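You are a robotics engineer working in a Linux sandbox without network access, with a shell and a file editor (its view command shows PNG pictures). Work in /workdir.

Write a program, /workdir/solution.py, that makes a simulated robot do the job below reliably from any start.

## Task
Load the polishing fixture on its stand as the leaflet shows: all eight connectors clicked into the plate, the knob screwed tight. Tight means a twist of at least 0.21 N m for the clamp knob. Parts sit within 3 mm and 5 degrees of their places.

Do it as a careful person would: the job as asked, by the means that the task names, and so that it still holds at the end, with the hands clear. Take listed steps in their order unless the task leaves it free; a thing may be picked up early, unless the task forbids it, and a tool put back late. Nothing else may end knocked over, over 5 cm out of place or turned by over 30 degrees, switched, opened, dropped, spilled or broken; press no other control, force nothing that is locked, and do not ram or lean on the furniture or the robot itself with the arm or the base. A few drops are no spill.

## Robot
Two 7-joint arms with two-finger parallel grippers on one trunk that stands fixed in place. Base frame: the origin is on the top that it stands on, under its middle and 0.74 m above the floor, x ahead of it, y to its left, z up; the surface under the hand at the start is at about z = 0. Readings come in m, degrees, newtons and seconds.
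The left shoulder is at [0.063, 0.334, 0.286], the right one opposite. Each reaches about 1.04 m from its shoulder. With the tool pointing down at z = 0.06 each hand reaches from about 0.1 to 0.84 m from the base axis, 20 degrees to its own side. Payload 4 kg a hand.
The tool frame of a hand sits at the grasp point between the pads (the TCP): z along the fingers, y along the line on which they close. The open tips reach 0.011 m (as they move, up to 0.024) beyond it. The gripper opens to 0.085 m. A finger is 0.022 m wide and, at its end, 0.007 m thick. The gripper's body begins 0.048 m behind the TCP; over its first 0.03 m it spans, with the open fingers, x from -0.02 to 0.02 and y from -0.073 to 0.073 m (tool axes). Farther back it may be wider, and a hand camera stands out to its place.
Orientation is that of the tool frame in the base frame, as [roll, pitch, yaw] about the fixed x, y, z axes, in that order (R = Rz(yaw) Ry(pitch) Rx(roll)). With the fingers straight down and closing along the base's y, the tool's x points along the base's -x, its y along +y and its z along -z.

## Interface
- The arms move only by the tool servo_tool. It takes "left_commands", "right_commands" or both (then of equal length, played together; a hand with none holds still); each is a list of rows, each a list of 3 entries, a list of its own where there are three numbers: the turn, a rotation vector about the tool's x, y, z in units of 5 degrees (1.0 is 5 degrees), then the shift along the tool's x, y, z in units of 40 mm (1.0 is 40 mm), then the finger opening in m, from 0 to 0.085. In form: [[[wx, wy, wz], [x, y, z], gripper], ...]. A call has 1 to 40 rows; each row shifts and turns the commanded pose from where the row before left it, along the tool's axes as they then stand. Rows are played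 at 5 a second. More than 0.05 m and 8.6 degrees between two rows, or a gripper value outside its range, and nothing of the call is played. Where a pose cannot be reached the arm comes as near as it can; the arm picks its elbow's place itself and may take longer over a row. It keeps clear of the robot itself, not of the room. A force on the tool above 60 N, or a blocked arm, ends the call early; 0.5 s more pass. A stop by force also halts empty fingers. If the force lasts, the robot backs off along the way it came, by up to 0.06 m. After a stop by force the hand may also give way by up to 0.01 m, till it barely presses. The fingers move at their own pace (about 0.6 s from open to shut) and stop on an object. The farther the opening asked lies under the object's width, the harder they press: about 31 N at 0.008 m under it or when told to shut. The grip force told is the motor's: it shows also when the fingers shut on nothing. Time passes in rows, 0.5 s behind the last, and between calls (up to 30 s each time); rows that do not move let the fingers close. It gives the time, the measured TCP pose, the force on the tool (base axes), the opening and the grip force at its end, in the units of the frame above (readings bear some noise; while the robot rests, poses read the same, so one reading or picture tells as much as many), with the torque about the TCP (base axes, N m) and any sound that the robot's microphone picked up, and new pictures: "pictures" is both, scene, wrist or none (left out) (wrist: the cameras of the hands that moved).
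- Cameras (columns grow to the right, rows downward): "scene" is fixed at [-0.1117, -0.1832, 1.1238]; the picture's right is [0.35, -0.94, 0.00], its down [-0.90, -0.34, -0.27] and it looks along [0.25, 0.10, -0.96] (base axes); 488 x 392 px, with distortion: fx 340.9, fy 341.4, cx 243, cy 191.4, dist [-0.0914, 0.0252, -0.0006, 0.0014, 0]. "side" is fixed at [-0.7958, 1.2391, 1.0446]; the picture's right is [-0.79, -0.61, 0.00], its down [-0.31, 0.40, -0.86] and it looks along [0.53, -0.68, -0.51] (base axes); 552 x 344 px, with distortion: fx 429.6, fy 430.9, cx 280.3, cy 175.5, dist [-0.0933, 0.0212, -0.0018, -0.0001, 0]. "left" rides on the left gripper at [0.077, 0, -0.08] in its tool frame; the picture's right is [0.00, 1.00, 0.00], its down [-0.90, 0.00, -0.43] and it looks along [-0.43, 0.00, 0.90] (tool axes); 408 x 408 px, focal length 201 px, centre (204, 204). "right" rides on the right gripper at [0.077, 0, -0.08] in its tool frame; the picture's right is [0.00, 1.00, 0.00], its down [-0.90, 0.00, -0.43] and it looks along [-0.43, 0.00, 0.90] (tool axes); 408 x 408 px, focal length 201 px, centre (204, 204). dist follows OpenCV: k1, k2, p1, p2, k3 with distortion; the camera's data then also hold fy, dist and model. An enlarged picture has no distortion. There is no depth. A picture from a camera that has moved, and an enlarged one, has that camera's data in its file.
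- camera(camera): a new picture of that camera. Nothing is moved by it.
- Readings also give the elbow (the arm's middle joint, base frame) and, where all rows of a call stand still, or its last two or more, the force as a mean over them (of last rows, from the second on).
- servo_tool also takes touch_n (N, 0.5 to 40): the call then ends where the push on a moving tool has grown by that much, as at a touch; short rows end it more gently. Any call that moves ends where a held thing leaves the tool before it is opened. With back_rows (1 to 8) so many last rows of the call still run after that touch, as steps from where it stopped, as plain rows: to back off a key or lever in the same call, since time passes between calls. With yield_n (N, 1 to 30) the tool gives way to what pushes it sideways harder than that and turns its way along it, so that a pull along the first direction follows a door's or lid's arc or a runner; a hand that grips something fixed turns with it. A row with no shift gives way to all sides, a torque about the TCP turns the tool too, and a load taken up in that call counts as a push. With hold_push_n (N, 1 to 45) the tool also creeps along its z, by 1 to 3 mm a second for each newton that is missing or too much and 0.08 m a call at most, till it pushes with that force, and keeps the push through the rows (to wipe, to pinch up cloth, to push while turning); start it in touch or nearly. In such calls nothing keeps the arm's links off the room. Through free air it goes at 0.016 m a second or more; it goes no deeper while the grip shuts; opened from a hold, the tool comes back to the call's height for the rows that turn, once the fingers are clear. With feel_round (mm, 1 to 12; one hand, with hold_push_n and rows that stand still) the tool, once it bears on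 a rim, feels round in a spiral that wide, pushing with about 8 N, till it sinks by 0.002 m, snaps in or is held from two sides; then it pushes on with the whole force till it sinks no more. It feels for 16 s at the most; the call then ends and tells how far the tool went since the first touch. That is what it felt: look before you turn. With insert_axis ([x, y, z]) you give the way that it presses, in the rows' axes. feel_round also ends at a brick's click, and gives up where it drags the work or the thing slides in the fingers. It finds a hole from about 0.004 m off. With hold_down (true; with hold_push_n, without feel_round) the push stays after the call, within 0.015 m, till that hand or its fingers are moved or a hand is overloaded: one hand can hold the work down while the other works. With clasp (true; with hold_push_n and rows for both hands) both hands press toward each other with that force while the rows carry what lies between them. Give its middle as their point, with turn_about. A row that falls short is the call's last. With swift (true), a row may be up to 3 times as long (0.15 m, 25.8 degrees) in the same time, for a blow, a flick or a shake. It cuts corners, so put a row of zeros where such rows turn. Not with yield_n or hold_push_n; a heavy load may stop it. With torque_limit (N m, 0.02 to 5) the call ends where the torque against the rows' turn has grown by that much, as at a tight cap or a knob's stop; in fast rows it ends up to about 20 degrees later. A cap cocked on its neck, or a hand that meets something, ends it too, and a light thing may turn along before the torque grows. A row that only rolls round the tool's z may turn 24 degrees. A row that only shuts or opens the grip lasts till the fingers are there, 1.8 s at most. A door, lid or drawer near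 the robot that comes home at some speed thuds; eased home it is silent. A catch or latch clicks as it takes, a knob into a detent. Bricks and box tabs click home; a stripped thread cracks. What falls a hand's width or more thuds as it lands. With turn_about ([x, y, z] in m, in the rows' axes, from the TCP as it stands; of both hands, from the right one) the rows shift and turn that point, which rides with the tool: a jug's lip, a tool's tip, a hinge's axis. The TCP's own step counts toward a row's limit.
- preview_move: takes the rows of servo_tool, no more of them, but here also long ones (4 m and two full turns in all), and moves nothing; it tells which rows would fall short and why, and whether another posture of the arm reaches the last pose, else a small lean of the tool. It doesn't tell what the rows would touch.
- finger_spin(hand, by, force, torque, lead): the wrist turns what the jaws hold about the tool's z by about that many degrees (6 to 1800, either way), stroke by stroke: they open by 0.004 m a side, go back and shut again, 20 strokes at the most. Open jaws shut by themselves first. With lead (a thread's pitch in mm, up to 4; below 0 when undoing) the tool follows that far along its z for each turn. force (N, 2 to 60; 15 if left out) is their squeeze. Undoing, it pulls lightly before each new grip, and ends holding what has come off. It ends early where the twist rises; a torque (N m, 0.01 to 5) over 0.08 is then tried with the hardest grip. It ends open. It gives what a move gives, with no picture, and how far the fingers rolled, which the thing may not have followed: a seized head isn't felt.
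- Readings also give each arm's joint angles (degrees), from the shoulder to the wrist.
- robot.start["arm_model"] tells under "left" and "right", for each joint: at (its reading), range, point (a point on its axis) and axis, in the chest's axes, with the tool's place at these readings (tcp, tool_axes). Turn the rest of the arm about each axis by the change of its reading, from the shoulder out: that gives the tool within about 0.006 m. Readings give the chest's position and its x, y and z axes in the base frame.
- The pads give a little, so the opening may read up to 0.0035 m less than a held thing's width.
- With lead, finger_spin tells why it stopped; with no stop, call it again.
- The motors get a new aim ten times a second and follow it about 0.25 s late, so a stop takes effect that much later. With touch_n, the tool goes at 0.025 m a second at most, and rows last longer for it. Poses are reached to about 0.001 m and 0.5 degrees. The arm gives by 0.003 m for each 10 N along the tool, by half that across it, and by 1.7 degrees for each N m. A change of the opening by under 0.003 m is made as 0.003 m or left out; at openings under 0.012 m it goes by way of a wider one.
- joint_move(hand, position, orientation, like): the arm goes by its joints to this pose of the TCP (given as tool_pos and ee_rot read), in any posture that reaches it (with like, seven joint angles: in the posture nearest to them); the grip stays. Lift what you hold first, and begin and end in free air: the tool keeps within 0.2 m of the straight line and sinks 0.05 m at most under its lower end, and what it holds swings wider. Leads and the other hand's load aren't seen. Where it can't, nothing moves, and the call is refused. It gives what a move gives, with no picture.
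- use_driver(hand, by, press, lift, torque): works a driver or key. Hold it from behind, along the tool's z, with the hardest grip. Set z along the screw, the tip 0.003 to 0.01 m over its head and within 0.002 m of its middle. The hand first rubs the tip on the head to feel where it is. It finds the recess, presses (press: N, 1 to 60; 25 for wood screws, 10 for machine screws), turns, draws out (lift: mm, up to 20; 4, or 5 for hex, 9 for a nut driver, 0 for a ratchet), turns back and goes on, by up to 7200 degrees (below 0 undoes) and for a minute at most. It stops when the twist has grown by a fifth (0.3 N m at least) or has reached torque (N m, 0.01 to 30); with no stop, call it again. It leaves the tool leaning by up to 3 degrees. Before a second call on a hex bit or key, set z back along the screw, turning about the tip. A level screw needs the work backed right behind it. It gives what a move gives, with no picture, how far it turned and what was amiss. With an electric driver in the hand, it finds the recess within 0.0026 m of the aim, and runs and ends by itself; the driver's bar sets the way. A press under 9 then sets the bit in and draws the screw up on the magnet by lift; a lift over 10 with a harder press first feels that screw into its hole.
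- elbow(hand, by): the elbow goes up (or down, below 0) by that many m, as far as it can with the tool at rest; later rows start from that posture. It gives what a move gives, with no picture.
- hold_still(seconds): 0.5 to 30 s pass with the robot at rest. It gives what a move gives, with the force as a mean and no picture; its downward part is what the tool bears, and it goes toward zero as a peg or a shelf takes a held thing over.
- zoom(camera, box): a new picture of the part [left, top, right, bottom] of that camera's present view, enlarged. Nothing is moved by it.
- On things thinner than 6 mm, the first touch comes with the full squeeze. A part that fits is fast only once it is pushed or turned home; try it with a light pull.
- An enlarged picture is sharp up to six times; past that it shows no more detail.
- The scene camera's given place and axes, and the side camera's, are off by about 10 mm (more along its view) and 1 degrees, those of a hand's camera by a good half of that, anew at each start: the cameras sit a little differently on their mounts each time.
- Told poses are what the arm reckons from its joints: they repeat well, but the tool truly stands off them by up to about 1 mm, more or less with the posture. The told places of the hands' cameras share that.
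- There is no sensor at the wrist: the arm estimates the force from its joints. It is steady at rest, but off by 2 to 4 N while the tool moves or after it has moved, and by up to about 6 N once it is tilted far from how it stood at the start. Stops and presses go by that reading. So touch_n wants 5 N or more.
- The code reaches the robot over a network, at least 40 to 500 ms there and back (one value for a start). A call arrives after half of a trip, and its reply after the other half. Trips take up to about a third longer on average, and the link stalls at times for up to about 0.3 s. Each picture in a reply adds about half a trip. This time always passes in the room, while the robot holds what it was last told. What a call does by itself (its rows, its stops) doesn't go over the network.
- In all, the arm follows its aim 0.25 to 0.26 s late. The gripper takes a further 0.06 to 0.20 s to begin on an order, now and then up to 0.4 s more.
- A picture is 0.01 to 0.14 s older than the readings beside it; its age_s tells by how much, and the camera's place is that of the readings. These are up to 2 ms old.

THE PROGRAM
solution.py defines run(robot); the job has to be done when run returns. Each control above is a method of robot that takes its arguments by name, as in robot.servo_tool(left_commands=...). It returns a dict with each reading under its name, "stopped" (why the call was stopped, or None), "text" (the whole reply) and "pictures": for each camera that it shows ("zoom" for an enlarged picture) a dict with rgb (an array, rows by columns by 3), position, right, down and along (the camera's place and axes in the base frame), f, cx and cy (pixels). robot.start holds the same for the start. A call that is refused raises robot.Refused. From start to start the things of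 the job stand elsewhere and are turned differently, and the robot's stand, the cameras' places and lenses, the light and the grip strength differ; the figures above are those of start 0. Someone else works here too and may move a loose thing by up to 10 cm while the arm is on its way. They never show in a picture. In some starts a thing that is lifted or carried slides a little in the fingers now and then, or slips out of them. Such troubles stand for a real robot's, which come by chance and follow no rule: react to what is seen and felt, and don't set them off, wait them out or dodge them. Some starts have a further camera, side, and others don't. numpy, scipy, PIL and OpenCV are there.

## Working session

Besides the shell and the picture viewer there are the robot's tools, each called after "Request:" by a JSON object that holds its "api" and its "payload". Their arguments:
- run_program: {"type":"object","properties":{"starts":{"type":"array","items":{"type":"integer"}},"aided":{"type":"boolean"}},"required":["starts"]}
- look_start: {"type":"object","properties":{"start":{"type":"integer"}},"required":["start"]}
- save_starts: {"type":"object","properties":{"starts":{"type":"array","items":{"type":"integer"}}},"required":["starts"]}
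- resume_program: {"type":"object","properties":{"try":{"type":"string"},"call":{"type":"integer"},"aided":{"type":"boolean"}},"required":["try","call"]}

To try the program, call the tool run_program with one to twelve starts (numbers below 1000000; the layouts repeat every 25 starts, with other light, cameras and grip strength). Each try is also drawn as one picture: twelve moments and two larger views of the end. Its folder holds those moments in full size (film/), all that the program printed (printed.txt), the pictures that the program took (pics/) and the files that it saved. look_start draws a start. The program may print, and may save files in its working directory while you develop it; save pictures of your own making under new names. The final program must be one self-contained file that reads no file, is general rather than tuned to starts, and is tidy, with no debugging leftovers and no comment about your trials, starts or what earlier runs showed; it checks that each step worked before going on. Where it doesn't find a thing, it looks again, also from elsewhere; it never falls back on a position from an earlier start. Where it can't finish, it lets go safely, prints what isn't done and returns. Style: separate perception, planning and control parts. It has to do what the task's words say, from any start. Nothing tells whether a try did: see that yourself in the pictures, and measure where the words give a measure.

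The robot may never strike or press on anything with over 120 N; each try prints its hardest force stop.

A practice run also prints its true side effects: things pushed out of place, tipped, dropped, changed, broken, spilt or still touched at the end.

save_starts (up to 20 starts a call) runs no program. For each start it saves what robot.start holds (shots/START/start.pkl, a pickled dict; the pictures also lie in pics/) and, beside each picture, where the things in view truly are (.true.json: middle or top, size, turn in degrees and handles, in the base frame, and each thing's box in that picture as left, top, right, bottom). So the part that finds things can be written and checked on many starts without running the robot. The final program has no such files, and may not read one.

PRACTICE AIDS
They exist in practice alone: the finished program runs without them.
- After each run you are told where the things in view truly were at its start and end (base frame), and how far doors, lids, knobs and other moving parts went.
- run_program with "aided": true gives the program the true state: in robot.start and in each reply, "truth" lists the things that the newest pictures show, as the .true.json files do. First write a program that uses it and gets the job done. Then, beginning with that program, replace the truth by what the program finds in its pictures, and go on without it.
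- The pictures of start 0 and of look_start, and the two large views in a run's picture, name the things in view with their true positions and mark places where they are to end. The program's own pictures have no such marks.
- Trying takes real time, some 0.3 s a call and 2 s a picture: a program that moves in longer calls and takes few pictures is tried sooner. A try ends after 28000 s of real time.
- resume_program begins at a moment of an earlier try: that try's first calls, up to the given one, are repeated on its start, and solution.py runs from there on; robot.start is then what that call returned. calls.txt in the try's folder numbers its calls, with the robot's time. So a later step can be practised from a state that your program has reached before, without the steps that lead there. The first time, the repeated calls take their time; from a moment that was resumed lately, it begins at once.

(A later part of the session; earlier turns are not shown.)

```bash
cd /workdir && cat src/a_geom.py src/b_view.py src/c_parts.py
```

```text
"""Load the polishing fixture: plate, eight connectors, boot guide, two ring weights, clamp knob.

The file has four parts. Perception turns pictures into poses of parts, planning turns poses into
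grasps and paths, control drives the arms, and the job runs the steps of the leaflet and checks each.
Lengths are in metres and angles in degrees, unless a name or a docstring says millimetres.
"""
import copy
import itertools
from dataclasses import dataclass, field, replace

import cv2
import numpy as np
from scipy import ndimage
from scipy.optimize import linear_sum_assignment
from scipy.spatial.transform import Rotation

cv2.setNumThreads(1)

MM = 1e-3
UP = np.array([0.0, 0.0, 1.0])
WIDEST = 0.085


# ======================================================================================================
# Geometry
# ======================================================================================================

def frame(position=(0, 0, 0), turn=None):
    pose = np.eye(4)
    pose[:3, 3] = position
    if turn is not None:
        pose[:3, :3] = turn
    return pose


def turning(vector):
    """The matrix of a rotation vector in degrees."""
    return cv2.Rodrigues(np.radians(np.asarray(vector, float)))[0]


def rotations(axis, angles):
    cross = np.cross(np.eye(3), axis)
    angles = np.radians(angles)[..., None, None]
    return np.eye(3) + np.sin(angles) * cross + (1 - np.cos(angles)) * (cross @ cross)


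def turn_vector(turn):
    return Rotation.from_matrix(turn).as_rotvec(degrees=True)


def upright(x, y, z=0.0, yaw=0.0):
    return frame((x, y, z), turning((0, 0, yaw)))


def inverse(pose):
    return frame(-pose[:3, :3].T @ pose[:3, 3], pose[:3, :3].T)


def apply(pose, points):
    return np.asarray(points) @ pose[:3, :3].T + pose[:3, 3]


def shifted(pose, by):
    return frame(pose[:3, 3] + by, pose[:3, :3])


def yaw_of(pose):
    return np.degrees(np.arctan2(pose[1, 0], pose[0, 0]))


def lean_of(pose):
    return np.degrees(np.arccos(np.clip(pose[2, 2], -1, 1)))


def heading(angle):
    return np.array([np.cos(np.radians(angle)), np.sin(np.radians(angle)), 0.0])


def unit(vectors):
    return vectors / np.maximum(np.linalg.norm(vectors, axis=-1, keepdims=True), 1e-12)


def apart(one, other):
    """The level distance between two poses."""
    return np.hypot(*(one[:2, 3] - other[:2, 3]))


def pointing_down(yaw, tilt=0.0):
    """Tool axes with the camera side towards yaw; a positive tilt raises the camera side."""
    return turning((0, 0, yaw)) @ np.diag([1.0, -1.0, -1.0]) @ turning((0, tilt, 0))


def box(x, y, z):
    """The two corners of a box whose ranges are given in millimetres."""
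    return np.sort(np.array([x, y, z], float), axis=1).T * MM


def box_corners(low, high):
    return np.array(list(itertools.product(*zip(low, high))))


def ring_points(radius, height, count=16):
    return np.array([radius * heading(angle) + height * UP for angle in np.arange(count) * 360 / count])


def finger_reach(gap):
    """How far the fingertips stand beyond the TCP."""
    return np.sqrt(57.15 ** 2 - (gap / 2 / MM - 5.6) ** 2) * MM - 32.35 * MM


def finger_boxes(gap):
    """The fingers, their links and the palm as boxes in the tool frame."""
    half, tip, shut = gap / 2 / MM, finger_reach(gap) / MM, 1 - gap / WIDEST
    spans = [(11, (half, half + 7), (tip - 12, tip)), (11, (half, half + 14), (tip - 42, tip - 11)),
             (20, (0, 20), (-80, -48)), (20, (0, 40), (-80, -62))]
    for width, start, end in ((19.5, (half + 8.3, tip - 45.5), (13.2, -77)),
                              (14, (half + 25.7, tip - 51), (62 - 7 * shut, -87 + 24 * shut))):
        joints = np.linspace(start, end, 4)
        for ends in zip(joints, joints[1:]):
            spans.append((width, *zip(np.min(ends, axis=0) - 6.5, np.max(ends, axis=0) + 6.5)))
    return np.array([box((-width, width), side * np.array(y), z) for width, y, z in spans for side in (-1, 1)])


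# ======================================================================================================
# Perception
# ======================================================================================================

SIGHT_LINE = frame((0.077, 0.0, -0.08), turning((0, -25.5, 0)))


def told_pose(picture):
    axes = np.stack([picture["right"], picture["down"], picture["along"]], axis=1)
    return frame(picture["position"], Rotation.from_matrix(axes).as_matrix())


class View:
    """A picture and the pose of its camera; a hand's picture also knows the tool's pose and the fingers' gap."""

    def __init__(self, picture, pose, tool=None, gap=None):
        self.image = picture["rgb"].astype(np.float32)
        self.pose, self.tool, self.gap = pose, tool, gap
        self.focal = np.array([picture["f"], picture.get("fy", picture["f"])])
        self.centre = np.array([picture["cx"], picture["cy"]]) - 0.5
        self.distortion = picture.get("dist")
        self.size = np.array(self.image.shape[1::-1])
        self.free = np.ones(self.image.shape[:2], np.uint8)
        if gap is not None:
            for low, high in finger_boxes(gap):
                self.hide(apply(self.tool, box_corners(low - MM, high + MM)))

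    @property
    def eye(self):
        return self.pose[:3, 3]

    def hide(self, points):
        """Leave out what lies behind a convex body."""
        pixels = np.clip(self.project(points), -1e4, 1e4)
        cv2.fillConvexPoly(self.free, cv2.convexHull(np.round(pixels).astype(np.int32)), 0)

    def project(self, points):
        local = (points - self.eye) @ self.pose[:3, :3]
        flat = local[..., :2] / np.maximum(local[..., 2:], 1e-4)
        if self.distortion is not None:
            k1, k2, p1, p2, k3 = self.distortion
            x, y = np.moveaxis(np.clip(flat, -2, 2), -1, 0)
            r2 = x * x + y * y
            scale = 1 + r2 * (k1 + r2 * (k2 + r2 * k3))
            flat = np.stack([x * scale + 2 * p1 * x * y + p2 * (r2 + 2 * x * x),
                             y * scale + 2 * p2 * x * y + p1 * (r2 + 2 * y * y)], axis=-1)
        return flat * self.focal + self.centre

    def shows(self, pixels, border=2):
        inside = np.clip(pixels, border, self.size - 1 - border)
        column, row = np.moveaxis(inside.astype(int), -1, 0)
        return np.all(inside == pixels, axis=-1) & (self.free[row, column] > 0)

    def brightness(self):
        return np.log(self.image.mean(axis=2) + 15)

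    def is_blue(self):
        image = cv2.GaussianBlur(self.image, None, 0.8)
        return (image @ np.float32([-0.5, -0.5, 1]) > 0.11 * (image.sum(axis=2) + 30)).astype(np.float32)

    def pixels_per_mm(self, point):
        return self.focal[0] * MM / max((point - self.eye) @ self.pose[:3, 2], 0.01)


def sample(image, pixels):
    return cv2.remap(image, pixels.astype(np.float32), None, cv2.INTER_LINEAR, borderMode=cv2.BORDER_REPLICATE)


class Outline:
    """Sample points on the edges of a part, in its own frame.

    Each has a tangent and an outward normal. Its contrast is 1 where the picture is brighter outside
    the edge, -1 where it is darker and 0 where either can be. Its facing is 1 if the edge shows only
    while its normal faces the camera, -1 if only while it faces away, and 0 if it always shows.
    """

    def __init__(self, *pieces):
        self.rows = np.vstack(pieces)
        self.points = self.rows[:, 0:3] * MM
        self.tangents, self.normals = self.rows[:, 3:6], self.rows[:, 6:9]
        self.contrast, self.facing = self.rows[:, 9], self.rows[:, 10]


def edge_rows(points, tangents, normals, contrast, facing):
    ones = np.ones((len(points), 1))
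    return np.hstack([points, ones * tangents, ones * normals, ones * contrast, ones * facing])


def line_edge(start, end, normal, count, contrast=0, facing=0):
    """Samples on a straight edge given in millimetres."""
    return edge_rows(np.linspace(start, end, count), unit(np.subtract(end, start, dtype=float)), normal, contrast, facing)


def circle_edge(centre, radius, count, contrast=0, facing=0):
    """Samples on a level circle given in millimetres."""
    normals = np.array([heading(angle) for angle in np.arange(count) * 360 / count])
    return edge_rows(np.add(centre, radius * normals), np.cross(UP, normals), normals, contrast, facing)


def polygon_edge(centre, sides, count, contrast=0, facing=0):
    """Samples on a level polygon; each side is (direction, distance, half length) in millimetres."""
    rows = []
    for direction, distance, half in sides:
        normal, along = heading(direction), heading(direction + 90) * half * 0.8
        middle = np.add(centre, normal * distance)
        rows.append(line_edge(middle - along, middle + along, normal, count, contrast, facing))
    return np.vstack(rows)


def rectangle_edge(centre, length, width, count, contrast=0, facing=0):
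    sides = [(0, length / 2, width / 2), (90, width / 2, length / 2), (180, length / 2, width / 2), (270, width / 2, length / 2)]
    return polygon_edge(centre, sides, count, contrast, facing)


def block_edge(centre, length, width, height, count, contrast):
    """The silhouette of a block: its foot on the near sides, its top on the far ones."""
    return np.vstack([rectangle_edge(centre, length, width, count, contrast, 1),
                      rectangle_edge(np.add(centre, height * UP), length, width, count, contrast, -1)])


PROFILE_STEP = 0.5
SLOPE_KERNEL = (lambda s: (s * np.exp(-s * s / 1.3) / np.sum(s * s * np.exp(-s * s / 1.3)))[None])(np.arange(-5, 6) * PROFILE_STEP)
FAINTEST_EDGE = 2.0


def find_edges(view, outline, pose, window):
    """Look across each visible sample for an edge.

    Gives the samples' indices, the normals in the picture, the pixels found and whether one was found.
    """
    points, turn = apply(pose, outline.points), pose[:3, :3].T
    normals = outline.normals @ turn
    pixels = view.project(points)
    visible = view.shows(pixels) & (outline.facing * np.sum((view.eye - points) * normals, axis=1) >= 0)
    index = np.flatnonzero(visible)
    if not len(index):
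        return index, np.zeros((0, 2)), np.zeros((0, 2)), np.zeros(0, bool)
    points, pixels = points[index], pixels[index]
    along = unit(view.project(points + 1e-4 * outline.tangents[index] @ turn) - pixels)
    across = along[:, ::-1] * (1, -1)
    across *= np.where(np.sum(across * (view.project(points + 1e-4 * normals[index]) - pixels), axis=1) < 0, -1, 1)[:, None]
    reach = int(window / PROFILE_STEP) + 6
    offsets = np.arange(-reach, reach + 1) * PROFILE_STEP
    line = pixels[:, None] + across[:, None] * offsets[:, None]
    profile = sum(sample(view.image, line + side * along[:, None]) for side in (-1.2, 0, 1.2)) / 3
    slope = cv2.filter2D(profile, -1, SLOPE_KERNEL)[:, 5:-5]
    strength = np.sqrt(np.mean(slope ** 2, axis=2))
    left, middle, right, offsets = strength[:, :-2], strength[:, 1:-1], strength[:, 2:], offsets[6:-6]
    peak = (middle >= left) & (middle > right) & (middle > FAINTEST_EDGE)
    peak &= outline.contrast[index, None] * slope[:, 1:-1].sum(axis=2) >= 0
    merit = peak * np.sqrt(middle) * np.exp(-0.5 * (offsets / window) ** 2)
    best = np.arange(len(index)), merit.argmax(axis=1)
    nudge = 0.5 * (left[best] - right[best]) / np.minimum(left[best] - 2 * middle[best] + right[best], -1e-6)
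    found = pixels + across * (offsets[best[1]] + PROFILE_STEP * np.clip(nudge, -1, 1))[:, None]
    return index, across, found, peak[best]


@dataclass
class Fit:
    """A fitted pose, the share of the visible samples that lie on an edge, and the share that is visible."""
    pose: np.ndarray
    score: float
    seen: float


def fit_outline(views, outline, pose, spread, windows, axes=None, tolerance=0.8):
    """Move an outline onto the edges in the views.

    spread tells how far the pose may be off along (mm) and about (degrees) the given axes, the base's
    by default. windows are the pixels searched to either side, round by round.
    """
    axes = np.eye(3) if axes is None else axes
    spread = np.maximum(spread, 1e-4)
    change = np.zeros(6)

    def moved(by):
        return frame(pose[:3, 3] + axes @ by[:3] * MM, turning(axes @ by[3:]) @ pose[:3, :3])

    def misses(by):
        at = moved(by)
        return np.concatenate([np.sum((view.project(apply(at, outline.points[index])) - found) * across, axis=1)
                               for view, (index, across, found, _) in zip(views, edges)])

    for window in windows:
        edges = [find_edges(view, outline, moved(change), window) for view in views]
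        found_any = np.concatenate([edge[3] for edge in edges])
        if found_any.sum() < 5:
            return Fit(moved(change), 0.0, 0.0)
        miss = misses(change)
        jacobian = np.stack([(misses(change + 0.01 * step) - miss) / 0.01 for step in np.eye(6)], axis=1)
        step = np.zeros(6)
        for scale in window * np.array([1.0, 0.5, 0.3, 0.2, 0.15, 0.15]):
            weight = found_any / (1 + ((miss + jacobian @ step) / scale) ** 2) ** 2 / max(scale, 0.6) ** 2
            normal = (jacobian.T * weight) @ jacobian + np.diag(spread ** -2.0)
            step = -np.linalg.solve(normal, (jacobian.T * weight) @ miss + change / spread ** 2)
        change += step
    on_edge = found_any & (np.abs(misses(change)) < tolerance)
    expected = len(views) * np.sum(np.where(outline.facing == 0, 1.0, 0.5))
    return Fit(moved(change), float(on_edge.mean()), len(on_edge) / expected)


SOCKET_SPOTS = np.array([48 * heading(22.5 + 45 * k) for k in range(8)])
SLOT_SPOTS = np.array([(42 * (k - 1.5), 0, 0) for k in range(4)])


def slab_edge(length, width, height, chamfer, count, contrast):
    return block_edge((0, 0, chamfer), length, width, height - 2 * chamfer, count, contrast)


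def pedestal_edge(height, distance):
    return polygon_edge((0, 0, height), [(11.25 + 22.5 * k, distance, 7.2) for k in range(16)], 2, -1)


def ring_outline(radius):
    return Outline(circle_edge((0, 0, 13.8), radius - 0.1, 48), circle_edge((0, 0, 14), 6.7, 20, 1, -1),
                   circle_edge((0, 0, 14), 6.7, 20, 0, 1))


STAND_OUTLINE = Outline(slab_edge(160, 110, 8, 2, 18, 1), pedestal_edge(30, 36.3), pedestal_edge(29, 37.3))
PLATE_OUTLINE = Outline(circle_edge((0, 0, 10), 64.92, 80, 0, -1), circle_edge((0, 0, 10), 64.92, 40, 0, 1),
                        *[block_edge(spot + 10 * UP, 15.22, 14.2, 3, 4, 1) for spot in SOCKET_SPOTS],
                        *[circle_edge((side * 26, 0, 10), 4.58, 12) for side in (-1, 1)])
GUIDE_OUTLINE = Outline(circle_edge((0, 0, 4), 62, 80, 0, -1), circle_edge((0, 0, 0), 62, 80, 0, 1),
                        *[circle_edge(spot + 4 * UP, 5.25, 12, 1) for spot in SOCKET_SPOTS])
HOLDER_OUTLINE = Outline(slab_edge(170, 44, 8, 1.5, 10, 0), *[rectangle_edge(spot + 17 * UP, 16.78, 15.8, 4, -1) for spot in SLOT_SPOTS])
KNOB_OUTLINE = Outline(circle_edge((0, 0, 14), 15.5, 60, 1, -1), circle_edge((0, 0, 6), 15.85, 60, 1, 1))
KNOB_CAP_OUTLINE = Outline(circle_edge((0, 0, 17.4), 12.3, 40), circle_edge((0, 0, 16.2), 13.52, 40), circle_edge((0, 0, 6), 15.85, 30, 1, 1))


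def open_fingers_outline(gap):
    """The edges of both open fingertips that the hand's own camera sees, in the tool frame."""
    half = gap / 2 / MM
    pieces = []
    for side in (-1, 1):
        def at(x, out, z):
            return x, side * (half + out), z
        pieces += [line_edge(at(-10.73, 0, -24), at(-10.73, 0, 4), (-1, 0, 0), 20, 1),
                   line_edge(at(-5.5, 0, 11.32), at(5.5, 0, 11.32), (0, 0, 1), 10, 1),
                   line_edge(at(11.24, 1.53, -24.5), at(11.24, 1.5, 3), (0, side, 0), 20, 1),
                   line_edge(at(11.24, 6.57, -24.5), at(11.24, 6.53, -3), (0, side, 0), 16, -1),
                   line_edge(at(11.24, 2, -26), at(11.24, 5.5, -26), (0, 0, 1), 8),
                   line_edge(at(9.7, 1.5, 10), at(9.7, 5.5, 10), (0, 0, 1), 8),
                   line_edge(at(6.5, 14.17, -22), at(6.5, 14.15, -12), (0, side, 0), 8, 1)]
    return Outline(*pieces)


def edge_support(view, channel, outline, poses, reach):
    """For each pose, how well a channel of the picture changes across the outline, reach pixels to either side."""
    grey = cv2.GaussianBlur(channel, None, reach / 2)
    turns = poses[:, :3, :3].transpose(0, 2, 1)
    points, normals = outline.points @ turns + poses[:, None, :3, 3], outline.normals @ turns
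    pixels = view.project(points)
    across = unit(view.project(points + 1e-4 * outline.tangents @ turns) - pixels)[..., ::-1] * (1, -1)
    across *= np.sign(np.sum(across * (view.project(points + 1e-4 * normals) - pixels), axis=-1, keepdims=True)) * reach
    step = sample(grey, pixels + across) - sample(grey, pixels - across)
    step = np.where(outline.contrast == 0, np.abs(step), outline.contrast * step)
    visible = view.shows(pixels) & (outline.facing * np.sum((view.eye - points) * normals, axis=-1) >= 0)
    return np.mean(np.tanh(step / 0.3) * visible, axis=1)


def find_mount(views):
    """Where the camera truly sits on the hand, from enlarged views of the open fingers."""
    outline, tool = open_fingers_outline(views[0].gap), views[0].tool
    for view in views:
        view.free[:] = 1
    across, along = np.arange(-10, 11) * 1.5 * MM, np.arange(-15, 16) * 2 * MM
    fits = []
    for depths in np.array_split(along, 10):
        shifts = np.array(list(itertools.product(across, across, depths))) @ views[0].pose[:3, :3].T
        poses = np.array([shifted(tool, shift) for shift in shifts])
        start = poses[np.argmax(sum(edge_support(view, view.brightness(), outline, poses, 5) for view in views))]
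        fits.append(fit_outline(views, outline, start, (5, 5, 5, 0.7, 0.7, 0.7), (8, 6, 4, 3, 2, 2), tool[:3, :3]))
    best = max(fits, key=lambda fit: fit.score * fit.seen)
    return inverse(best.pose) @ views[0].pose, best.score


def board_outline():
    foot, top, side = np.array(LEAFLET_FOOT), np.array(LEAFLET_TOP), np.array([210.0, 0, 0])
    up = unit(top - foot)
    return Outline(line_edge(foot - 0.95 * side, foot + 0.95 * side, -up, 30), line_edge(top - 0.95 * side, top + 0.95 * side, up, 20),
                   *[line_edge(foot + sign * side + 10 * up, top + sign * side - 10 * up, (sign, 0, 0), 20) for sign in (-1, 1)])


LEAFLET_FOOT, LEAFLET_TOP = (0, -96.5, 2), (0, 54.5, 265)


@dataclass(frozen=True, eq=False)
class Kind:
    """What a kind of part looks like.

    size is its length, width and height in mm, and it repeats after period degrees. A round part's
    profile lists radii and heights that enclose it. Its edges stray from its outline by rough mm.
    Shifted lengthwise by one of its echoes, it looks much the same.
    """
    name: str
    size: tuple
    period: float
    outline: Outline
    profile: tuple = ()
    rough: float = 0.3
    echoes: tuple = ()

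    @property
    def is_round(self):
        return bool(self.profile)

    @property
    def radius(self):
        return (self.size[0] if self.is_round else np.hypot(*self.size[:2])) / 2 * MM

    def covers(self, point):
        """Whether a point, given in the part's frame, lies over its footprint."""
        return np.hypot(*point[:2]) < self.radius if self.is_round else np.all(np.abs(point[:2]) < np.multiply(self.size[:2], MM / 2))

    def hull(self, grow=0.0):
        """Points that enclose the part, with grow mm to spare."""
        if self.is_round:
            return np.vstack([ring_points(radius + grow, height) for radius, height in self.profile]) * MM
        length, width, height = np.add(self.size, (2 * grow, 2 * grow, grow))
        return box_corners((-length / 2, -width / 2, -grow), (length / 2, width / 2, height)) * MM


STAND = Kind("stand", (160, 110, 40), 180, STAND_OUTLINE)
HOLDER = Kind("connector holder", (170, 44, 17), 180, HOLDER_OUTLINE, echoes=(-42, 42))
PLATE = Kind("polishing plate", (130, 130, 95), 180, PLATE_OUTLINE, ((65, 0), (65, 13), (6, 95)))
GUIDE = Kind("boot guide", (124, 124, 28.5), 45, GUIDE_OUTLINE, ((62, 0), (62, 4), (15, 28.5)))
LARGE_RING = Kind("large ring weight", (56, 56, 14), 0, ring_outline(28), ((28, 0), (28, 14)))
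SMALL_RING = Kind("small ring weight", (42, 42, 14), 0, ring_outline(21), ((21, 0), (21, 14)))
KNOB = Kind("clamp knob", (32, 32, 18), 0, KNOB_OUTLINE, ((16, 0), (16, 18)), 0.5)
CONNECTOR = Kind("connector", (9, 8, 55), 180, None)
LEAFLET = Kind("leaflet", (420, 193, 265), 360, board_outline())
```

```bash
cd /workdir && cat src/d_search.py src/d2_conn.py src/e_world.py
```

```text
def mat_share(view):
    """For each pixel, how much it looks like the bench mat: the greenest wide surface in the picture."""
    image = cv2.GaussianBlur(view.image, None, 0.7)
    light = image.sum(axis=2) + 1
    tint = image / light[..., None]
    green = (tint @ (-0.6, 1, -0.4)) * (view.free > 0) * (light > 150)
    seeds = green >= np.percentile(green, 90)
    off = np.linalg.norm(tint - np.median(tint[seeds], axis=0), axis=2)
    return np.clip((0.04 - off) / 0.015, 0, 1).astype(np.float32) * (light > 0.42 * np.median(light[seeds]))


class TableMap:
    """A view laid flat on the table: 1 where something lies, -1 on the bare mat, 0 where it isn't shown."""

    def __init__(self, view, centre, reach, cell=2.5 * MM, height=8 * MM):
        steps = np.arange(-reach, reach, cell)
        self.cell, self.slack = cell, (1.5 + 1.2 / view.pixels_per_mm(np.append(centre[:2], 0))) * MM
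        self.points = np.stack(np.broadcast_arrays(centre[0] + steps, centre[1] + steps[:, None], height), axis=-1)
        pixels = view.project(self.points)
        self.filled = ((1 - 2 * sample(mat_share(view), pixels)) * view.shows(pixels)).astype(np.float32)

    def stencil(self, length, width, is_round, yaw, band=12 * MM):
        half = int((np.hypot(length, width) / 2 + self.slack + band) / self.cell) + 1
        y, x = np.mgrid[-half:half + 1, -half:half + 1] * self.cell
        along, across, _ = np.moveaxis(np.stack([x, y, 0 * x], axis=-1) @ turning((0, 0, yaw)), -1, 0)
        out = np.hypot(x, y) - length / 2 if is_round else np.maximum(np.abs(along) - length / 2, np.abs(across) - width / 2)
        inside = np.clip(-out / self.slack, 0, 1) * (out > -band)
        around = np.clip(out / self.slack - 0.3, 0, 1) * (out < self.slack + band)
        return ((inside / inside.sum() - around / around.sum()) / 2).astype(np.float32)

    def guesses(self, kind, count=3, least=0.6):
        """The poses at which the kind's footprint stands out best against the mat."""
        yaws = [0] if kind.is_round else np.arange(0, 180, 6)
        length, width = np.array(kind.size[:2]) * MM
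        match = np.array([cv2.filter2D(self.filled, -1, self.stencil(length, width, kind.is_round, yaw),
                                       borderType=cv2.BORDER_CONSTANT) for yaw in yaws])
        best, poses = match.max(axis=0), []
        while len(poses) < count and best.max() > least:
            row, column = np.unravel_index(best.argmax(), best.shape)
            poses.append(upright(*self.points[row, column, :2], 0, yaws[match[:, row, column].argmax()]))
            best[np.linalg.norm(self.points - self.points[row, column], axis=-1) < max(0.7 * width, 0.04)] = 0
        return poses


def fit_on_table(view, kind, pose, any_yaw=False):
    """Fit a part that stands upright within a few millimetres of the pose."""
    scale = view.pixels_per_mm(pose[:3, 3])
    starts = [pose @ upright(shift * MM, 0) for shift in (0, *kind.echoes)]
    if any_yaw and kind.is_round and kind.period:
        shifts = list(itertools.product((-2 * MM, 0, 2 * MM), repeat=2))
        poses = np.array([pose @ upright(x, y, 0, yaw) for yaw in np.arange(0, 45, 3) for x, y in shifts])
        best = poses[edge_support(view, view.brightness(), kind.outline, poses, max(1.5, 2 * scale)).argmax()]
        starts = [best @ upright(0, 0, 0, yaw) for yaw in np.arange(0, kind.period, 45)]
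    windows = np.maximum(np.array([5, 3, 1.5, 0.8, 0.5]) * scale, 2)
    spread = (4, 4, 0.7 * (kind.radius > 0.02), 0, 0, 4 if kind.period else 0)
    outline = kind.outline or connector_outline(view, pose)
    fits = [fit_outline([view], outline, start, spread, windows, tolerance=max(0.6, kind.rough * scale)) for start in starts]
    return max(fits, key=lambda fit: fit.score * fit.seen)


def guess_leaflet(view):
    """The pose at which the board's foot and sides stand out best against the mat, facing the robot's side."""
    rows = LEAFLET.outline.rows
    sparse = Outline(rows[(rows[:, 2] < 150)][::2])
    sparse.contrast[:] = 1
    mat = mat_share(view) * 0.4
    spots = np.array(list(itertools.product(np.arange(0.1, 0.9, 0.02), np.arange(-0.6, 0.6, 0.02), [0])))
    found = []
    for yaw in np.arange(-170, -10, 4):
        poses = np.tile(upright(0, 0, 0, yaw), (len(spots), 1, 1))
        poses[:, :3, 3] = spots
        support = edge_support(view, mat, sparse, poses, 16 * view.pixels_per_mm(np.array([0.4, 0, 0])))
        found.append((support.max(), poses[support.argmax()]))
    return [pose for _, pose in sorted(found, key=lambda pair: -pair[0])[:4]]


def fit_leaflet(views, pose, off):
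    scale = min(view.pixels_per_mm(pose[:3, 3]) for view in views)
    windows = np.maximum(off * scale * np.array([1, 0.6, 0.35, 0.2, 0.1, 0.05]), 2)
    return fit_outline(views, LEAFLET.outline, pose, (off, off, off / 3, 0, 0, off / 8), windows, tolerance=1.2)


def mat_corners(view):
    """The corners of the part of the mat that the view shows, counter-clockwise."""
    table = TableMap(view, (0.3, 0), 1.1, 5 * MM, 0.0)
    bare = cv2.morphologyEx((table.filled < -0.8).astype(np.uint8), cv2.MORPH_OPEN, np.ones((4, 4)))
    count, labels, stats, _ = cv2.connectedComponentsWithStats(bare)
    wide = [k for k in range(1, count) if stats[k, cv2.CC_STAT_AREA] * table.cell ** 2 > 0.006]
    hull = cv2.convexHull(table.points[np.isin(labels, wide)][:, :2].astype(np.float32))
    return cv2.approxPolyDP(hull, 0.012, True)[:, 0].astype(float)


def bench_frame(stand, leaflet):
    """The stand's frame, which is square with the bench, turned so that y points to the leaflet's side."""
    return stand @ upright(0, 0, 0, 0 if stand[:3, 1] @ leaflet[:3, 1] > 0 else 180)


def find_partition(corners, bench, leaflet):
    """The frame of the partition, which stands behind both the mat and the leaflet; y points through it."""
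    feet = apply(leaflet, [(-0.21, 0.1, 0), (0.21, 0.1, 0)])[:, :2]
    return bench @ upright(0, np.max((np.vstack([corners, feet]) - bench[:2, 3]) @ bench[:2, 1]))


def placed_outline(kind, pose):
    rows = kind.outline.rows.copy()
    rows[:, 0:3] = apply(pose, kind.outline.points) / MM
    rows[:, 3:6], rows[:, 6:9] = kind.outline.tangents @ pose[:3, :3].T, kind.outline.normals @ pose[:3, :3].T
    return rows


def find_drift(view, landmarks):
    """The move that takes a fixed camera from its told place to the one from which it sees the (kind, pose) landmarks."""
    eye = frame(view.eye)
    outline = Outline(*[placed_outline(kind, inverse(eye) @ pose) for kind, pose in landmarks])
    coarse = Outline(outline.rows[::3])
    steps = np.arange(-12, 13) * 4 * MM
    poses = np.array([shifted(eye, (x, y, 0)) for x in steps for y in steps])
    start = poses[edge_support(view, view.brightness(), coarse, poses, 2).argmax()]
    fit = fit_outline([view], outline, start, (10, 10, 15, 0.6, 0.6, 0.8), (5, 4, 3, 2, 2))
    return eye @ inverse(fit.pose), fit.score


CONNECTOR_BODY = np.vstack([box_corners((-2.6, -2.1, 0), (2.6, 2.1, 1)), box_corners((-3.8, -3.3, 24), (3.8, 3.3, 25)),
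                            box_corners((-4.5, -3.5, 1.9), (4.5, 3.5, 24.3)), box_corners((-4, -4, 1.9), (4, 4, 24.3))])
CONNECTOR_BOOT = np.vstack([ring_points(4.0, 26), ring_points(3.9, 34), ring_points(1.8, 55)])


def connector_outline(view, pose):
    """The silhouette of a connector's body and boot tip as this view sees it."""
    eye = apply(inverse(pose), view.eye) / MM

    def pixels(points):
        return view.project(apply(pose, points * MM)).astype(np.float32)

    rows = []
    for piece, other in ((CONNECTOR_BODY, CONNECTOR_BOOT), (CONNECTOR_BOOT, CONNECTOR_BODY)):
        corners, cover = piece[cv2.convexHull(pixels(piece), returnPoints=False)[:, 0]], cv2.convexHull(pixels(other))
        for start, end in zip(corners, np.roll(corners, 1, axis=0)):
            count = round(np.linalg.norm(end - start) / (1.8 if abs(end[2] - start[2]) > 5 else 0.7))
            if count and (piece is CONNECTOR_BODY or start[2] == end[2] == 55):
                normal, inset = unit(np.cross(end - start, eye - start)), (end - start) / count / 2
                edge = line_edge(start + inset, end - inset, normal * np.sign(normal @ (start - piece.mean(axis=0))), count)
                rows += [row for row, pixel in zip(edge, pixels(edge[:, :3])) if cv2.pointPolygonTest(cover, tuple(map(float, pixel)), True) < -2]
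    return Outline(*rows)


def shows_connector(view, pose):
    """Whether the view is blue all along a connector at this pose; None if it can't see there."""
    pixels = view.project(apply(pose, np.outer(np.linspace(14, 42, 15), UP) * MM))
    pixels = pixels[view.shows(pixels)]
    return bool(sample(view.is_blue(), pixels[None]).mean() > 0.7) if len(pixels) > 5 else None


def slid_poses(tool, pose, step):
    """The poses of a held part after it has slid sideways and down (mm) and swung between the pads, and those three amounts."""
    pads = frame(apply(tool, (0, 0, 0.018)), np.column_stack([np.cross(UP, tool[:3, 1]), tool[:3, 1], -UP]))
    ranges = np.arange(-6, 6.1, step), np.arange(-8, 16.1, step), np.arange(-10, 10.1, step) * 3
    slides = np.stack(np.meshgrid(*ranges), axis=-1).reshape(-1, 3)
    moves = np.tile(np.eye(4), (len(slides), 1, 1))
    moves[:, :3, :3], moves[:, [0, 2], 3] = rotations(np.eye(3)[1], slides[:, 2]), slides[:, :2] * MM
    return pads @ moves @ np.linalg.inv(pads) @ pose, slides


def fit_between_pads(view, outline, pose, reach, twist, has_slid):
    """One view hardly tells a part's depth, so its height and its swing are kept unless it has slid."""
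    scale = view.pixels_per_mm(pose[:3, 3])
    windows = np.maximum(np.array([reach, 0.6 * reach, 0.7, 0.4, 0.3]) * scale, 2)
    axes = np.column_stack([unit(np.cross(UP, view.tool[:3, 1])), view.tool[:3, 1], UP])
    return fit_outline([view], outline, pose, (1.5, 0.8, 1.5 * has_slid, 1.0, 3 * has_slid, twist), windows, axes, max(0.7, 0.2 * scale))


def connector_support(view, poses):
    """For each pose, how well the blue between the fingers begins and ends where that connector would.

    Its body fills three lines side by side, which a connector in the background doesn't. The top face of its boot
    is left out, because it may shine grey.
    """
    eye, step = apply(inverse(view.tool), view.eye), 0.05
    bearings = np.arange(15, 75, step)
    middle = np.outer(eye[2] + eye[0] / np.tan(np.radians(bearings)), UP)
    pixels = view.project(apply(view.tool, [middle + (0, y * MM, 0) for y in (0, -3.3, 3.3)]))
    blue = sample(view.is_blue(), pixels)
    slope = ndimage.gaussian_filter1d(np.log(sample(view.image, pixels) + 15), 2, axis=1, order=1)
    edge = np.tanh(np.linalg.norm(slope, axis=2) / 0.06)
    edge = 0.4 * edge + 0.6 * ndimage.maximum_filter1d(edge, 15)
    local = inverse(view.tool) @ poses
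    corners = np.vstack([CONNECTOR_BODY, CONNECTOR_BOOT[::4]]) * MM
    x, z = (local[:, axis, :3] @ corners.T + local[:, axis, 3:] - eye[axis] for axis in (0, 2))
    spans = np.clip((np.degrees(np.arctan2(-x, z)) - bearings[0]) / step, 15, len(bearings) - 16).astype(int)
    foot, face, tip = spans.min(axis=1), spans[:, -4:].min(axis=1) - 8, spans.max(axis=1)
    total, wide = np.cumsum(blue[0]), blue.min(axis=0)
    share = (total[face] - total[foot]) / np.maximum(face - foot, 20)
    return 4 * share + edge.max(axis=0)[foot] + edge[0, tip] + 0.7 * (wide[foot + 14] - wide[foot - 14]) - 0.4 * blue[0, tip + 14]


STEADY, AT_KNOWN_HEIGHT, ANY_SLIDE = (1.5, 0, 0), (3, 0, 9), (6, 16, 30)


def fit_held_connector(view, pose, leeway):
    """leeway limits how far it may have slid sideways, slid down and swung. Seen end on, it doesn't show that."""
    poses, slides = slid_poses(view.tool, pose, 0.5)
    unlikely = 0.15 * np.linalg.norm(slides / (1.5, 6, 10), axis=1)
    unlikely += 0.6 * (leeway is ANY_SLIDE) * np.any(np.abs(slides) > STEADY, axis=1)
    unlikely[np.any(np.abs(slides) > leeway, axis=1)] = np.inf
    end_on = unit(view.eye - pose[:3, 3]) @ pose[:3, 2] > np.cos(np.radians(12))
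    start = pose if end_on else poses[np.argmax(connector_support(view, poses) - unlikely)]
    view = copy.copy(view)
    view.free = np.ones_like(view.free)
    for side in (-1, 1):
        view.hide(apply(view.tool, [(x * MM, side * (view.gap / 2 + out * MM), finger_reach(view.gap) - back * MM)
                                    for x, back in ((-11, 36), (11, 36), (11, 2), (6, -0.5), (-11, 0)) for out in (-0.7, 7)]))
    return fit_between_pads(view, connector_outline(view, start), start, 1.2, 0.5, False)


def at_height(eye, pose, height):
    """The pose moved along the line of sight, which leaves it looking the same, until it has this height."""
    sight = pose[:3, 3] - eye
    return shifted(pose, sight * (height - pose[2, 3]) / sight[2])


def has_slid(before, after):
    """Whether two measures of a held part differ by more than their scatter."""
    return np.linalg.norm(after[:3, 3] - before[:3, 3]) > 1.6 * MM or np.linalg.norm(after[:3, 2] - before[:3, 2]) > np.radians(2.8)


def fit_held(view, kind, pose, leeway=ANY_SLIDE):
    """Fit a part that was last seen at this pose in the fingers."""
    if kind is CONNECTOR:
        return fit_held_connector(view, pose, leeway)
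    outline = KNOB_CAP_OUTLINE if kind is KNOB else kind.outline
    steady, slid = (fit_between_pads(view, outline, pose, 2.5, 2, free) for free in (False, True))
    if slid.score < 0.7:
        poses = slid_poses(view.tool, pose, 2)[0]
        support = edge_support(view, view.brightness(), outline, poses, max(1.5, 1.2 * view.pixels_per_mm(pose[:3, 3])))
        others = [fit_between_pads(view, outline, poses[k], 2.5, 2, True) for k in np.argsort(-support)[:8]]
        slid = max([slid, *others], key=lambda fit: fit.score + 0.1 * (fit is slid))
    return slid if has_slid(pose, slid.pose) and (slid.score > steady.score + 0.05 or has_slid(pose, steady.pose)) else steady


@dataclass(eq=False)
class Thing:
    """A part and its place, in the base frame or in that of what carries it: another part or a hand."""
    kind: Kind
    place: np.ndarray
    carrier: object = None

    @property
    def pose(self):
        return self.place if self.carrier is None else self.carrier.pose @ self.place

    def put(self, pose, carrier=None):
        self.place, self.carrier = pose if carrier is None else inverse(carrier.pose) @ pose, carrier


@dataclass
class World:
    """What is known of the bench: the things whose places are known, and those that are still to be found."""
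    things: list = field(default_factory=list)
    lost: list = field(default_factory=list)
    mat: np.ndarray = None
    partition: np.ndarray = None

    def all(self, kind):
        return [thing for thing in self.things if thing.kind is kind]

    def one(self, kind):
        return next(iter(self.all(kind)), None)

    def on(self, carrier):
        return [thing for thing in self.things if thing.carrier is carrier]

    def lose(self, thing):
        self.things.remove(thing)
        self.lost.append(thing)

    def find(self, thing, pose, carrier=None):
        thing.put(pose, carrier)
        self.lost.remove(thing)
        self.things.append(thing)
```

```bash
cd /workdir && cat src/f_arm.py
```

```text
# ======================================================================================================
# Planning
# ======================================================================================================

TWISTS = np.array([0, -20, 20, -45, 45, -70, 70, -100, 100])
JOINT_SPEED = 20.0
JOINT_STIFFNESS, DRIVE_STIFFNESS = 970.0, 3100.0
FAR = 0.03


class Kinematics:
    """An arm's joints, built from the model that the robot tells; it stands straight up with all joints at zero."""

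    def __init__(self, model, chest):
        self.limits = np.array(model["range"], float)
        self.axes, self.points = unit(np.array(model["axis"], float)), apply(chest, model["point"])
        self.home = chest @ frame(model["tcp"], Rotation.from_matrix(np.transpose(model["tool_axes"])).as_matrix())
        self.axes = self.axes @ chest[:3, :3].T
        (self.home,), (self.points,), (self.axes,) = self.forward(-np.array([model["at"]]))
        self.shoulder = self.points[1]
        self.upper, self.fore = np.diff(self.points[[1, 3, 5], 2])
        self.hand = np.linalg.norm(self.home[:3, 3] - self.points[5])

    def forward(self, joints, count=7):
        """The tool's poses and the joints' points and axes, with the first count joints turned."""
        turn, shift = np.tile(np.eye(3), (len(joints), 1, 1)), np.zeros((len(joints), 3))
        points, axes = np.zeros((2, len(joints), 7, 3))
        for k in range(7):
            points[:, k], axes[:, k] = turn @ self.points[k] + shift, turn @ self.axes[k]
            if k < count:
                turn = turn @ rotations(self.axes[k], joints[:, k])
                shift = points[:, k] - turn @ self.points[k]
        tools = np.tile(np.eye(4), (len(joints), 1, 1))
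        tools[:, :3, :3], tools[:, :3, 3] = turn @ self.home[:3, :3], turn @ self.home[:3, 3] + shift
        return tools, points, axes

    def solve(self, tools, twists):
        """The joint angles that reach the tools' poses with the third joint at twists; nan where there are none."""
        wrists = tools[:, :3, 3] - self.hand * tools[:, :3, 2]
        x, y, z = (wrists - self.shoulder).T
        sign = np.sign(self.axes[:, 2])
        bend = np.arccos(np.clip((x * x + y * y + z * z - self.upper ** 2 - self.fore ** 2) / (2 * self.upper * self.fore), -1, 0.995))
        swing = np.radians(twists) * sign[2]
        ahead, aside = self.fore * np.sin(bend) * (np.cos(swing), np.sin(swing))
        level = np.sqrt(np.maximum(x * x + y * y - aside ** 2, 1e-6))
        joints = np.zeros((len(tools), 7))
        joints[:, :4] = np.degrees([sign[0] * (np.arctan2(y, x) - np.arctan2(aside, level)),
                                    np.arctan2(level, z) - np.arctan2(ahead, self.upper + self.fore * np.cos(bend)),
                                    np.radians(twists), bend]).T
        for _ in range(3):
            _, points, axes = self.forward(joints, 4)
            slopes = np.cross(axes[:, [0, 1, 3]], points[:, 5:6] - points[:, [0, 1, 3]])
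            step = np.linalg.solve(slopes @ slopes.transpose(0, 2, 1) + 1e-6 * np.eye(3), slopes @ (wrists - points[:, 5])[..., None])
            joints[:, [0, 1, 3]] += np.clip(np.degrees(step[..., 0]), -15, 15)
        straight, points, _ = self.forward(joints, 4)
        rest = self.home[:3, :3] @ straight[:, :3, :3].transpose(0, 2, 1) @ tools[:, :3, :3] @ self.home[:3, :3].T
        joints[:, 4:] = np.degrees([sign[4] * np.arctan2(rest[:, 1, 2], rest[:, 0, 2]), np.arccos(np.clip(rest[:, 2, 2], -1, 1)),
                                    sign[6] * np.arctan2(rest[:, 2, 1], -rest[:, 2, 0])]).T
        joints[np.linalg.norm(wrists - points[:, 5], axis=1) > MM] = np.nan
        return joints

    def postures(self, tools):
        """For each pose, the joint angles of each twist with the wrist bent either way."""
        joints = self.solve(np.repeat(tools, len(TWISTS), axis=0), np.tile(TWISTS, len(tools))).reshape(len(tools), -1, 7)
        flipped = joints * (1, 1, 1, 1, 1, -1, 1) + (0, 0, 0, 0, 180, 0, 180)
        return (np.concatenate([joints, flipped], axis=1) + 180) % 360 - 180

    def compliance(self, joints):
        """The matrix that takes a force of the tool to the way by which the arm gives: its large joints and its drive are springs."""
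        (tool,), (points,), (axes,) = self.forward(joints[None])
        levers = np.cross(axes[:4], tool[:3, 3] - points[:4])
        return levers.T @ levers / JOINT_STIFFNESS + np.eye(3) / DRIVE_STIFFNESS

    def strain(self, joints):
        """What a posture costs for being near a joint's end or a straight wrist or elbow; inf if it is too near."""
        room = np.minimum(joints - self.limits[:, 0], self.limits[:, 1] - joints) / (6, 6, 6, 2.5, 6, 4, 8)
        room = np.concatenate([room, np.abs(joints[..., [3, 5]]) / (18, 11)], axis=-1)
        cost = 6 * np.sum(np.clip(1.5 - room / 2, 0, 1) ** 2, axis=-1) + np.abs(joints[..., 2]) / 45
        return np.where(np.all(room > 1, axis=-1), cost, np.inf)


def balls(points, radius):
    """Obstacles are balls: rows of x, y, z and radius. These are given in millimetres."""
    points = np.reshape(points, (-1, 3))
    return np.column_stack([points, np.broadcast_to(radius, len(points))]) * MM


def rod_balls(start, end, radius):
    return balls(np.linspace(start, end, int(np.linalg.norm(np.subtract(end, start)) / (0.7 * np.min(radius))) + 2), radius)


def sheet_balls(corner, one, other, radius):
    """A parallelogram from its corner along two sides."""
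    steps = [np.linspace(0, 1, int(np.linalg.norm(side) / (1.4 * radius)) + 2) for side in (one, other)]
    return balls([np.add(corner, np.multiply(a, one) + np.multiply(b, other)) for a, b in itertools.product(*steps)], radius)


def disc_balls(radius, height, size):
    rings = np.linspace(0, radius - 0.75 * size, int(radius / size / 1.3) + 1)
    return balls([ring * heading(angle) + height * UP for ring in rings
                  for angle in np.linspace(0, 360, int(5 * ring / size) + 1, endpoint=False)], size)


def moved_balls(pose, group, grow=0.0):
    return np.column_stack([apply(pose, group[:, :3]), group[:, 3] + grow])


def leaflet_balls():
    side, back = np.array([205.0, 0, 0]), np.array([0, 90.0, 0])
    foot, top = np.add(LEAFLET_FOOT, (0, 6, -3)), np.add(LEAFLET_TOP, (0, 4, -5))
    cheeks = [rod_balls(sign * side + foot + share * (top - foot), sign * side + back + share * (top - back), 13)[::2]
              for sign in (-1, 1) for share in np.linspace(0, 0.9, 12)]
    return np.vstack([sheet_balls(foot - side, 2 * side, top - foot, 13), sheet_balls(back - 0.9 * side, 1.8 * side, top - back - 20 * UP, 28), *cheeks])


BODIES = {
    STAND: np.vstack([sheet_balls((-73, -48, -2), (146, 0, 0), (0, 96, 0), 12), disc_balls(39, 23, 10), balls([(-26, 0, 35), (26, 0, 35)], 6)]),
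    HOLDER: np.vstack([sheet_balls((-79, -16, 0), (158, 0, 0), (0, 32, 0), 9), balls(SLOT_SPOTS + 8 * UP, 11)]),
    PLATE: np.vstack([disc_balls(65, 5, 8), balls((0, 0, 18), 14), rod_balls((0, 0, 30), (0, 0, 78), 6.5), rod_balls((0, 0, 84), (0, 0, 91), 4.7)]),
    GUIDE: np.vstack([disc_balls(62, -1, 7), balls([(0, 0, 10), (0, 0, 14)], 16)]),
    LARGE_RING: disc_balls(28, 6, 9),
    SMALL_RING: disc_balls(21, 6, 9),
    KNOB: balls((0, 0, 5), 17),
    CONNECTOR: np.vstack([rod_balls((0, 0, 4), (0, 0, 21), 5.8), rod_balls((0, 0, 27), (0, 0, 40), 4), rod_balls((0, 0, 44), (0, 0, 53), 2.8)]),
    LEAFLET: leaflet_balls(),
}
PARTITION = sheet_balls((-900, 25, 0), (1800, 0, 0), (0, 0, 320), 45)
MAST = np.vstack([disc_balls(52, 25, 25), sheet_balls((-95, -10, 80), (130, 0, 0), (0, 20, 0), 28),
                  rod_balls((-10, 0, 100), (-160, 0, 710), 26), rod_balls((-160, 0, 710), (-140, 0, 850), 30), balls((-130, 0, 880), 90)])
HAND_BODY = np.array([box((-40, 40), (-40, 40), (-130, -78)), box((0, 70), (-22, 22), (-120, -86)), box((55, 108), (-24, 24), (-118, -70)),
                      box((0, 86), (-56, 56), (-175, -128)), box((-55, 0), (-30, 30), (-122, -80))])
LINK_RADII = np.array([0.055, 0.052, 0.048])


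def link_ends(tools, points):
    """The ends of upper arm, forearm and wrist."""
    return np.concatenate([points[:, [1, 3, 5]], (tools[:, :3, 3] - 0.135 * tools[:, :3, 2])[:, None]], axis=1)


def hand_room(tools, gap, obstacles):
    """For each pose, the distance from the hand to the nearest obstacle, up to FAR. Each pose may have its own."""
    boxes = np.vstack([finger_boxes(gap), HAND_BODY])
    local = (obstacles[..., :3] - tools[:, None, :3, 3]) @ tools[:, :3, :3]
    radii = np.broadcast_to(obstacles[..., 3], local.shape[:2])
    outside = np.maximum(boxes[:, 0].min(axis=0) - local, local - boxes[:, 1].max(axis=0)).max(axis=-1)
    near = np.nonzero(outside < radii + FAR)
    points, least = local[near].astype(np.float32), np.inf
    for low, high in boxes.astype(np.float32):
        least = np.minimum(least, np.sum(np.square(points - np.clip(points, low, high)), axis=-1))
    room = np.full(len(tools), FAR)
    np.minimum.at(room, near[0], np.sqrt(least) - radii[near])
    return room


def hand_height(tools, gap):
    """For each pose, the height of the hand's lowest corner."""
    boxes = np.vstack([finger_boxes(gap), HAND_BODY])
    return tools[:, 2, 3] + np.min(tools[:, 2, :3] @ boxes.mean(axis=1).T - np.abs(tools[:, 2, :3]) @ (boxes[:, 1] - boxes[:, 0]).T / 2, axis=1)


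def rod_room(starts, ends, obstacles):
    """For each rod, the distance from its axis to the nearest obstacle."""
    lengths = np.linalg.norm(ends - starts, axis=1, keepdims=True)
    ways, centres = (ends - starts) / lengths, obstacles[:, :3]
    along = ways @ centres.T - np.sum(ways * starts, axis=1, keepdims=True)
    square = np.sum(centres ** 2, axis=1) - 2 * starts @ centres.T + np.sum(starts ** 2, axis=1, keepdims=True)
    nearest = np.clip(along, 0, lengths)
    return np.min(np.sqrt(np.abs(square - 2 * along * nearest + nearest ** 2)) - obstacles[:, 3], axis=1, initial=1.0)


def load_room(poses, kind, obstacles, floor):
    """For each pose of a carried part, its distance to the nearest obstacle or the floor, up to FAR."""
    local = (obstacles[:, :3] - poses[:, None, :3, 3]) @ poses[:, :3, :3]
    half = kind.size[2] * MM / 2
    aside = np.maximum(np.hypot(local[..., 0], local[..., 1]) - kind.radius, 0)
    room = np.hypot(aside, np.maximum(np.abs(local[..., 2] - half) - half, 0)) - obstacles[:, 3]
    lowest = poses[:, 2, 3] + np.minimum(2 * half * poses[:, 2, 2], 0) - kind.radius * np.hypot(poses[:, 2, 0], poses[:, 2, 1])
    return np.minimum(room.min(axis=1, initial=FAR), lowest - floor)


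def column_balls(kinematics):
    return rod_balls(kinematics.points[0] * (1, 1, 0) / MM, kinematics.shoulder / MM, 52)


def box_balls(low, high, cell=28 * MM):
    counts = np.ceil((high - low) / cell)
    size = (high - low) / counts
    return balls((low + size * (np.array(list(np.ndindex(*counts.astype(int)))) + 0.5)) / MM, np.linalg.norm(size) / 2 / MM)


def arm_balls(kinematics, joints, gap):
    """An arm as an obstacle to the other one."""
    tools, points, _ = kinematics.forward(np.array([joints]))
    ends = link_ends(tools, points)[0] / MM
    hand = np.vstack([box_balls(*corners) for corners in (*finger_boxes(gap), *HAND_BODY)])
    links = [rod_balls(start, end, radius / MM + 4) for start, end, radius in zip(ends, ends[1:], LINK_RADII)]
    return np.vstack([column_balls(kinematics), moved_balls(tools[0], hand), *links])


class Space:
    """The room that one arm has among obstacles."""

    def __init__(self, kinematics, obstacles, floor=0.0):
        self.kinematics, self.floor = kinematics, floor
        self.others = obstacles[obstacles[:, 2] + obstacles[:, 3] > 0.1]
        self.obstacles = np.vstack([obstacles, column_balls(kinematics)])

    def links_room(self, joints, gap):
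        """The room of the links, among the obstacles and to the arm's own hand."""
        tools, points, _ = self.kinematics.forward(joints)
        ends = link_ends(tools, points)
        tall = np.vstack([self.others, column_balls(self.kinematics)])
        rooms = [rod_room(ends[:, k], ends[:, k + 1], tall if k else self.others) - LINK_RADII[k] for k in range(3)]
        upper_arm = np.linspace(ends[:, 0], ends[:, 1], 7, axis=1)
        upper_arm = np.concatenate([upper_arm, np.full((len(joints), 7, 1), LINK_RADII[0])], axis=2)
        return np.min([*rooms, hand_room(tools, gap, upper_arm), ends[..., 2].min(axis=1) - 0.06], axis=0)

    def room(self, joints, gap, load=None):
        """The room of the whole arm; load is the kind of a carried part and its pose in the tool frame."""
        tools = self.kinematics.forward(joints)[0]
        low, high = tools[:, :3, 3].min(axis=0) - 0.3, tools[:, :3, 3].max(axis=0) + 0.3
        near = self.obstacles[np.all((self.obstacles[:, :3] > low) & (self.obstacles[:, :3] < high), axis=1)]
        rooms = [self.links_room(joints, gap), hand_room(tools, gap, near), hand_height(tools, gap) - self.floor]
        if load:
            rooms.append(load_room(tools @ load[1], load[0], near, self.floor))
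        return np.min(rooms, axis=0)

    def approaches(self, tools, backs, gap):
        """Postures from which the hand can come straight to the tools' poses, starting these shifts back.

        Gives their costs, inf where it can't, and the joint angles at the start: one row of them for each pose.
        """
        def drawn_back(share):
            poses = tools.copy()
            poses[:, :3, 3] += share * backs
            return poses

        levels = np.array([self.kinematics.postures(drawn_back(share)) for share in (0, 0.5, 1)])
        cost = self.kinematics.strain(levels).max(axis=0)
        cost[~(np.abs(np.diff(levels, axis=0)).max(axis=(0, 3)) < 40)] = np.inf
        heights = hand_height(tools, gap)
        cost[heights < self.floor - MM] = np.inf
        for index in np.flatnonzero(np.isfinite(cost).any(axis=1)):
            near = np.linalg.norm(self.obstacles[:, :2] - tools[index, :2, 3], axis=1) - self.obstacles[:, 3] < 0.25
            near &= self.obstacles[:, 2] + self.obstacles[:, 3] > heights[index]
            column = np.array([shifted(tools[index], share * backs[index]) for share in (0, 0.06, 0.14, 0.26, 0.45, 0.7, 1)])
            cost[index] += crowding(hand_room(column, gap, self.obstacles[near]).min(), 1.5 * MM, 8 * MM)
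        open_ones = np.nonzero(np.isfinite(cost))
        for level in levels[[0, 2]]:
            for chunk in np.array_split(np.arange(len(open_ones[0])), len(open_ones[0]) // 500 + 1):
                where = open_ones[0][chunk], open_ones[1][chunk]
                cost[where] += crowding(self.links_room(level[where], gap), 8 * MM, FAR) / 2
        return cost, np.nan_to_num(levels[2])


def crowding(room, least, ample):
    """What it costs to have only this much room."""
    return np.where(room < least, np.inf, 12 * np.clip((ample - room) / (ample - least), 0, 1) ** 2)


def travel_time(starts, ends):
    return np.abs(ends - starts).max(axis=-1) / JOINT_SPEED
```

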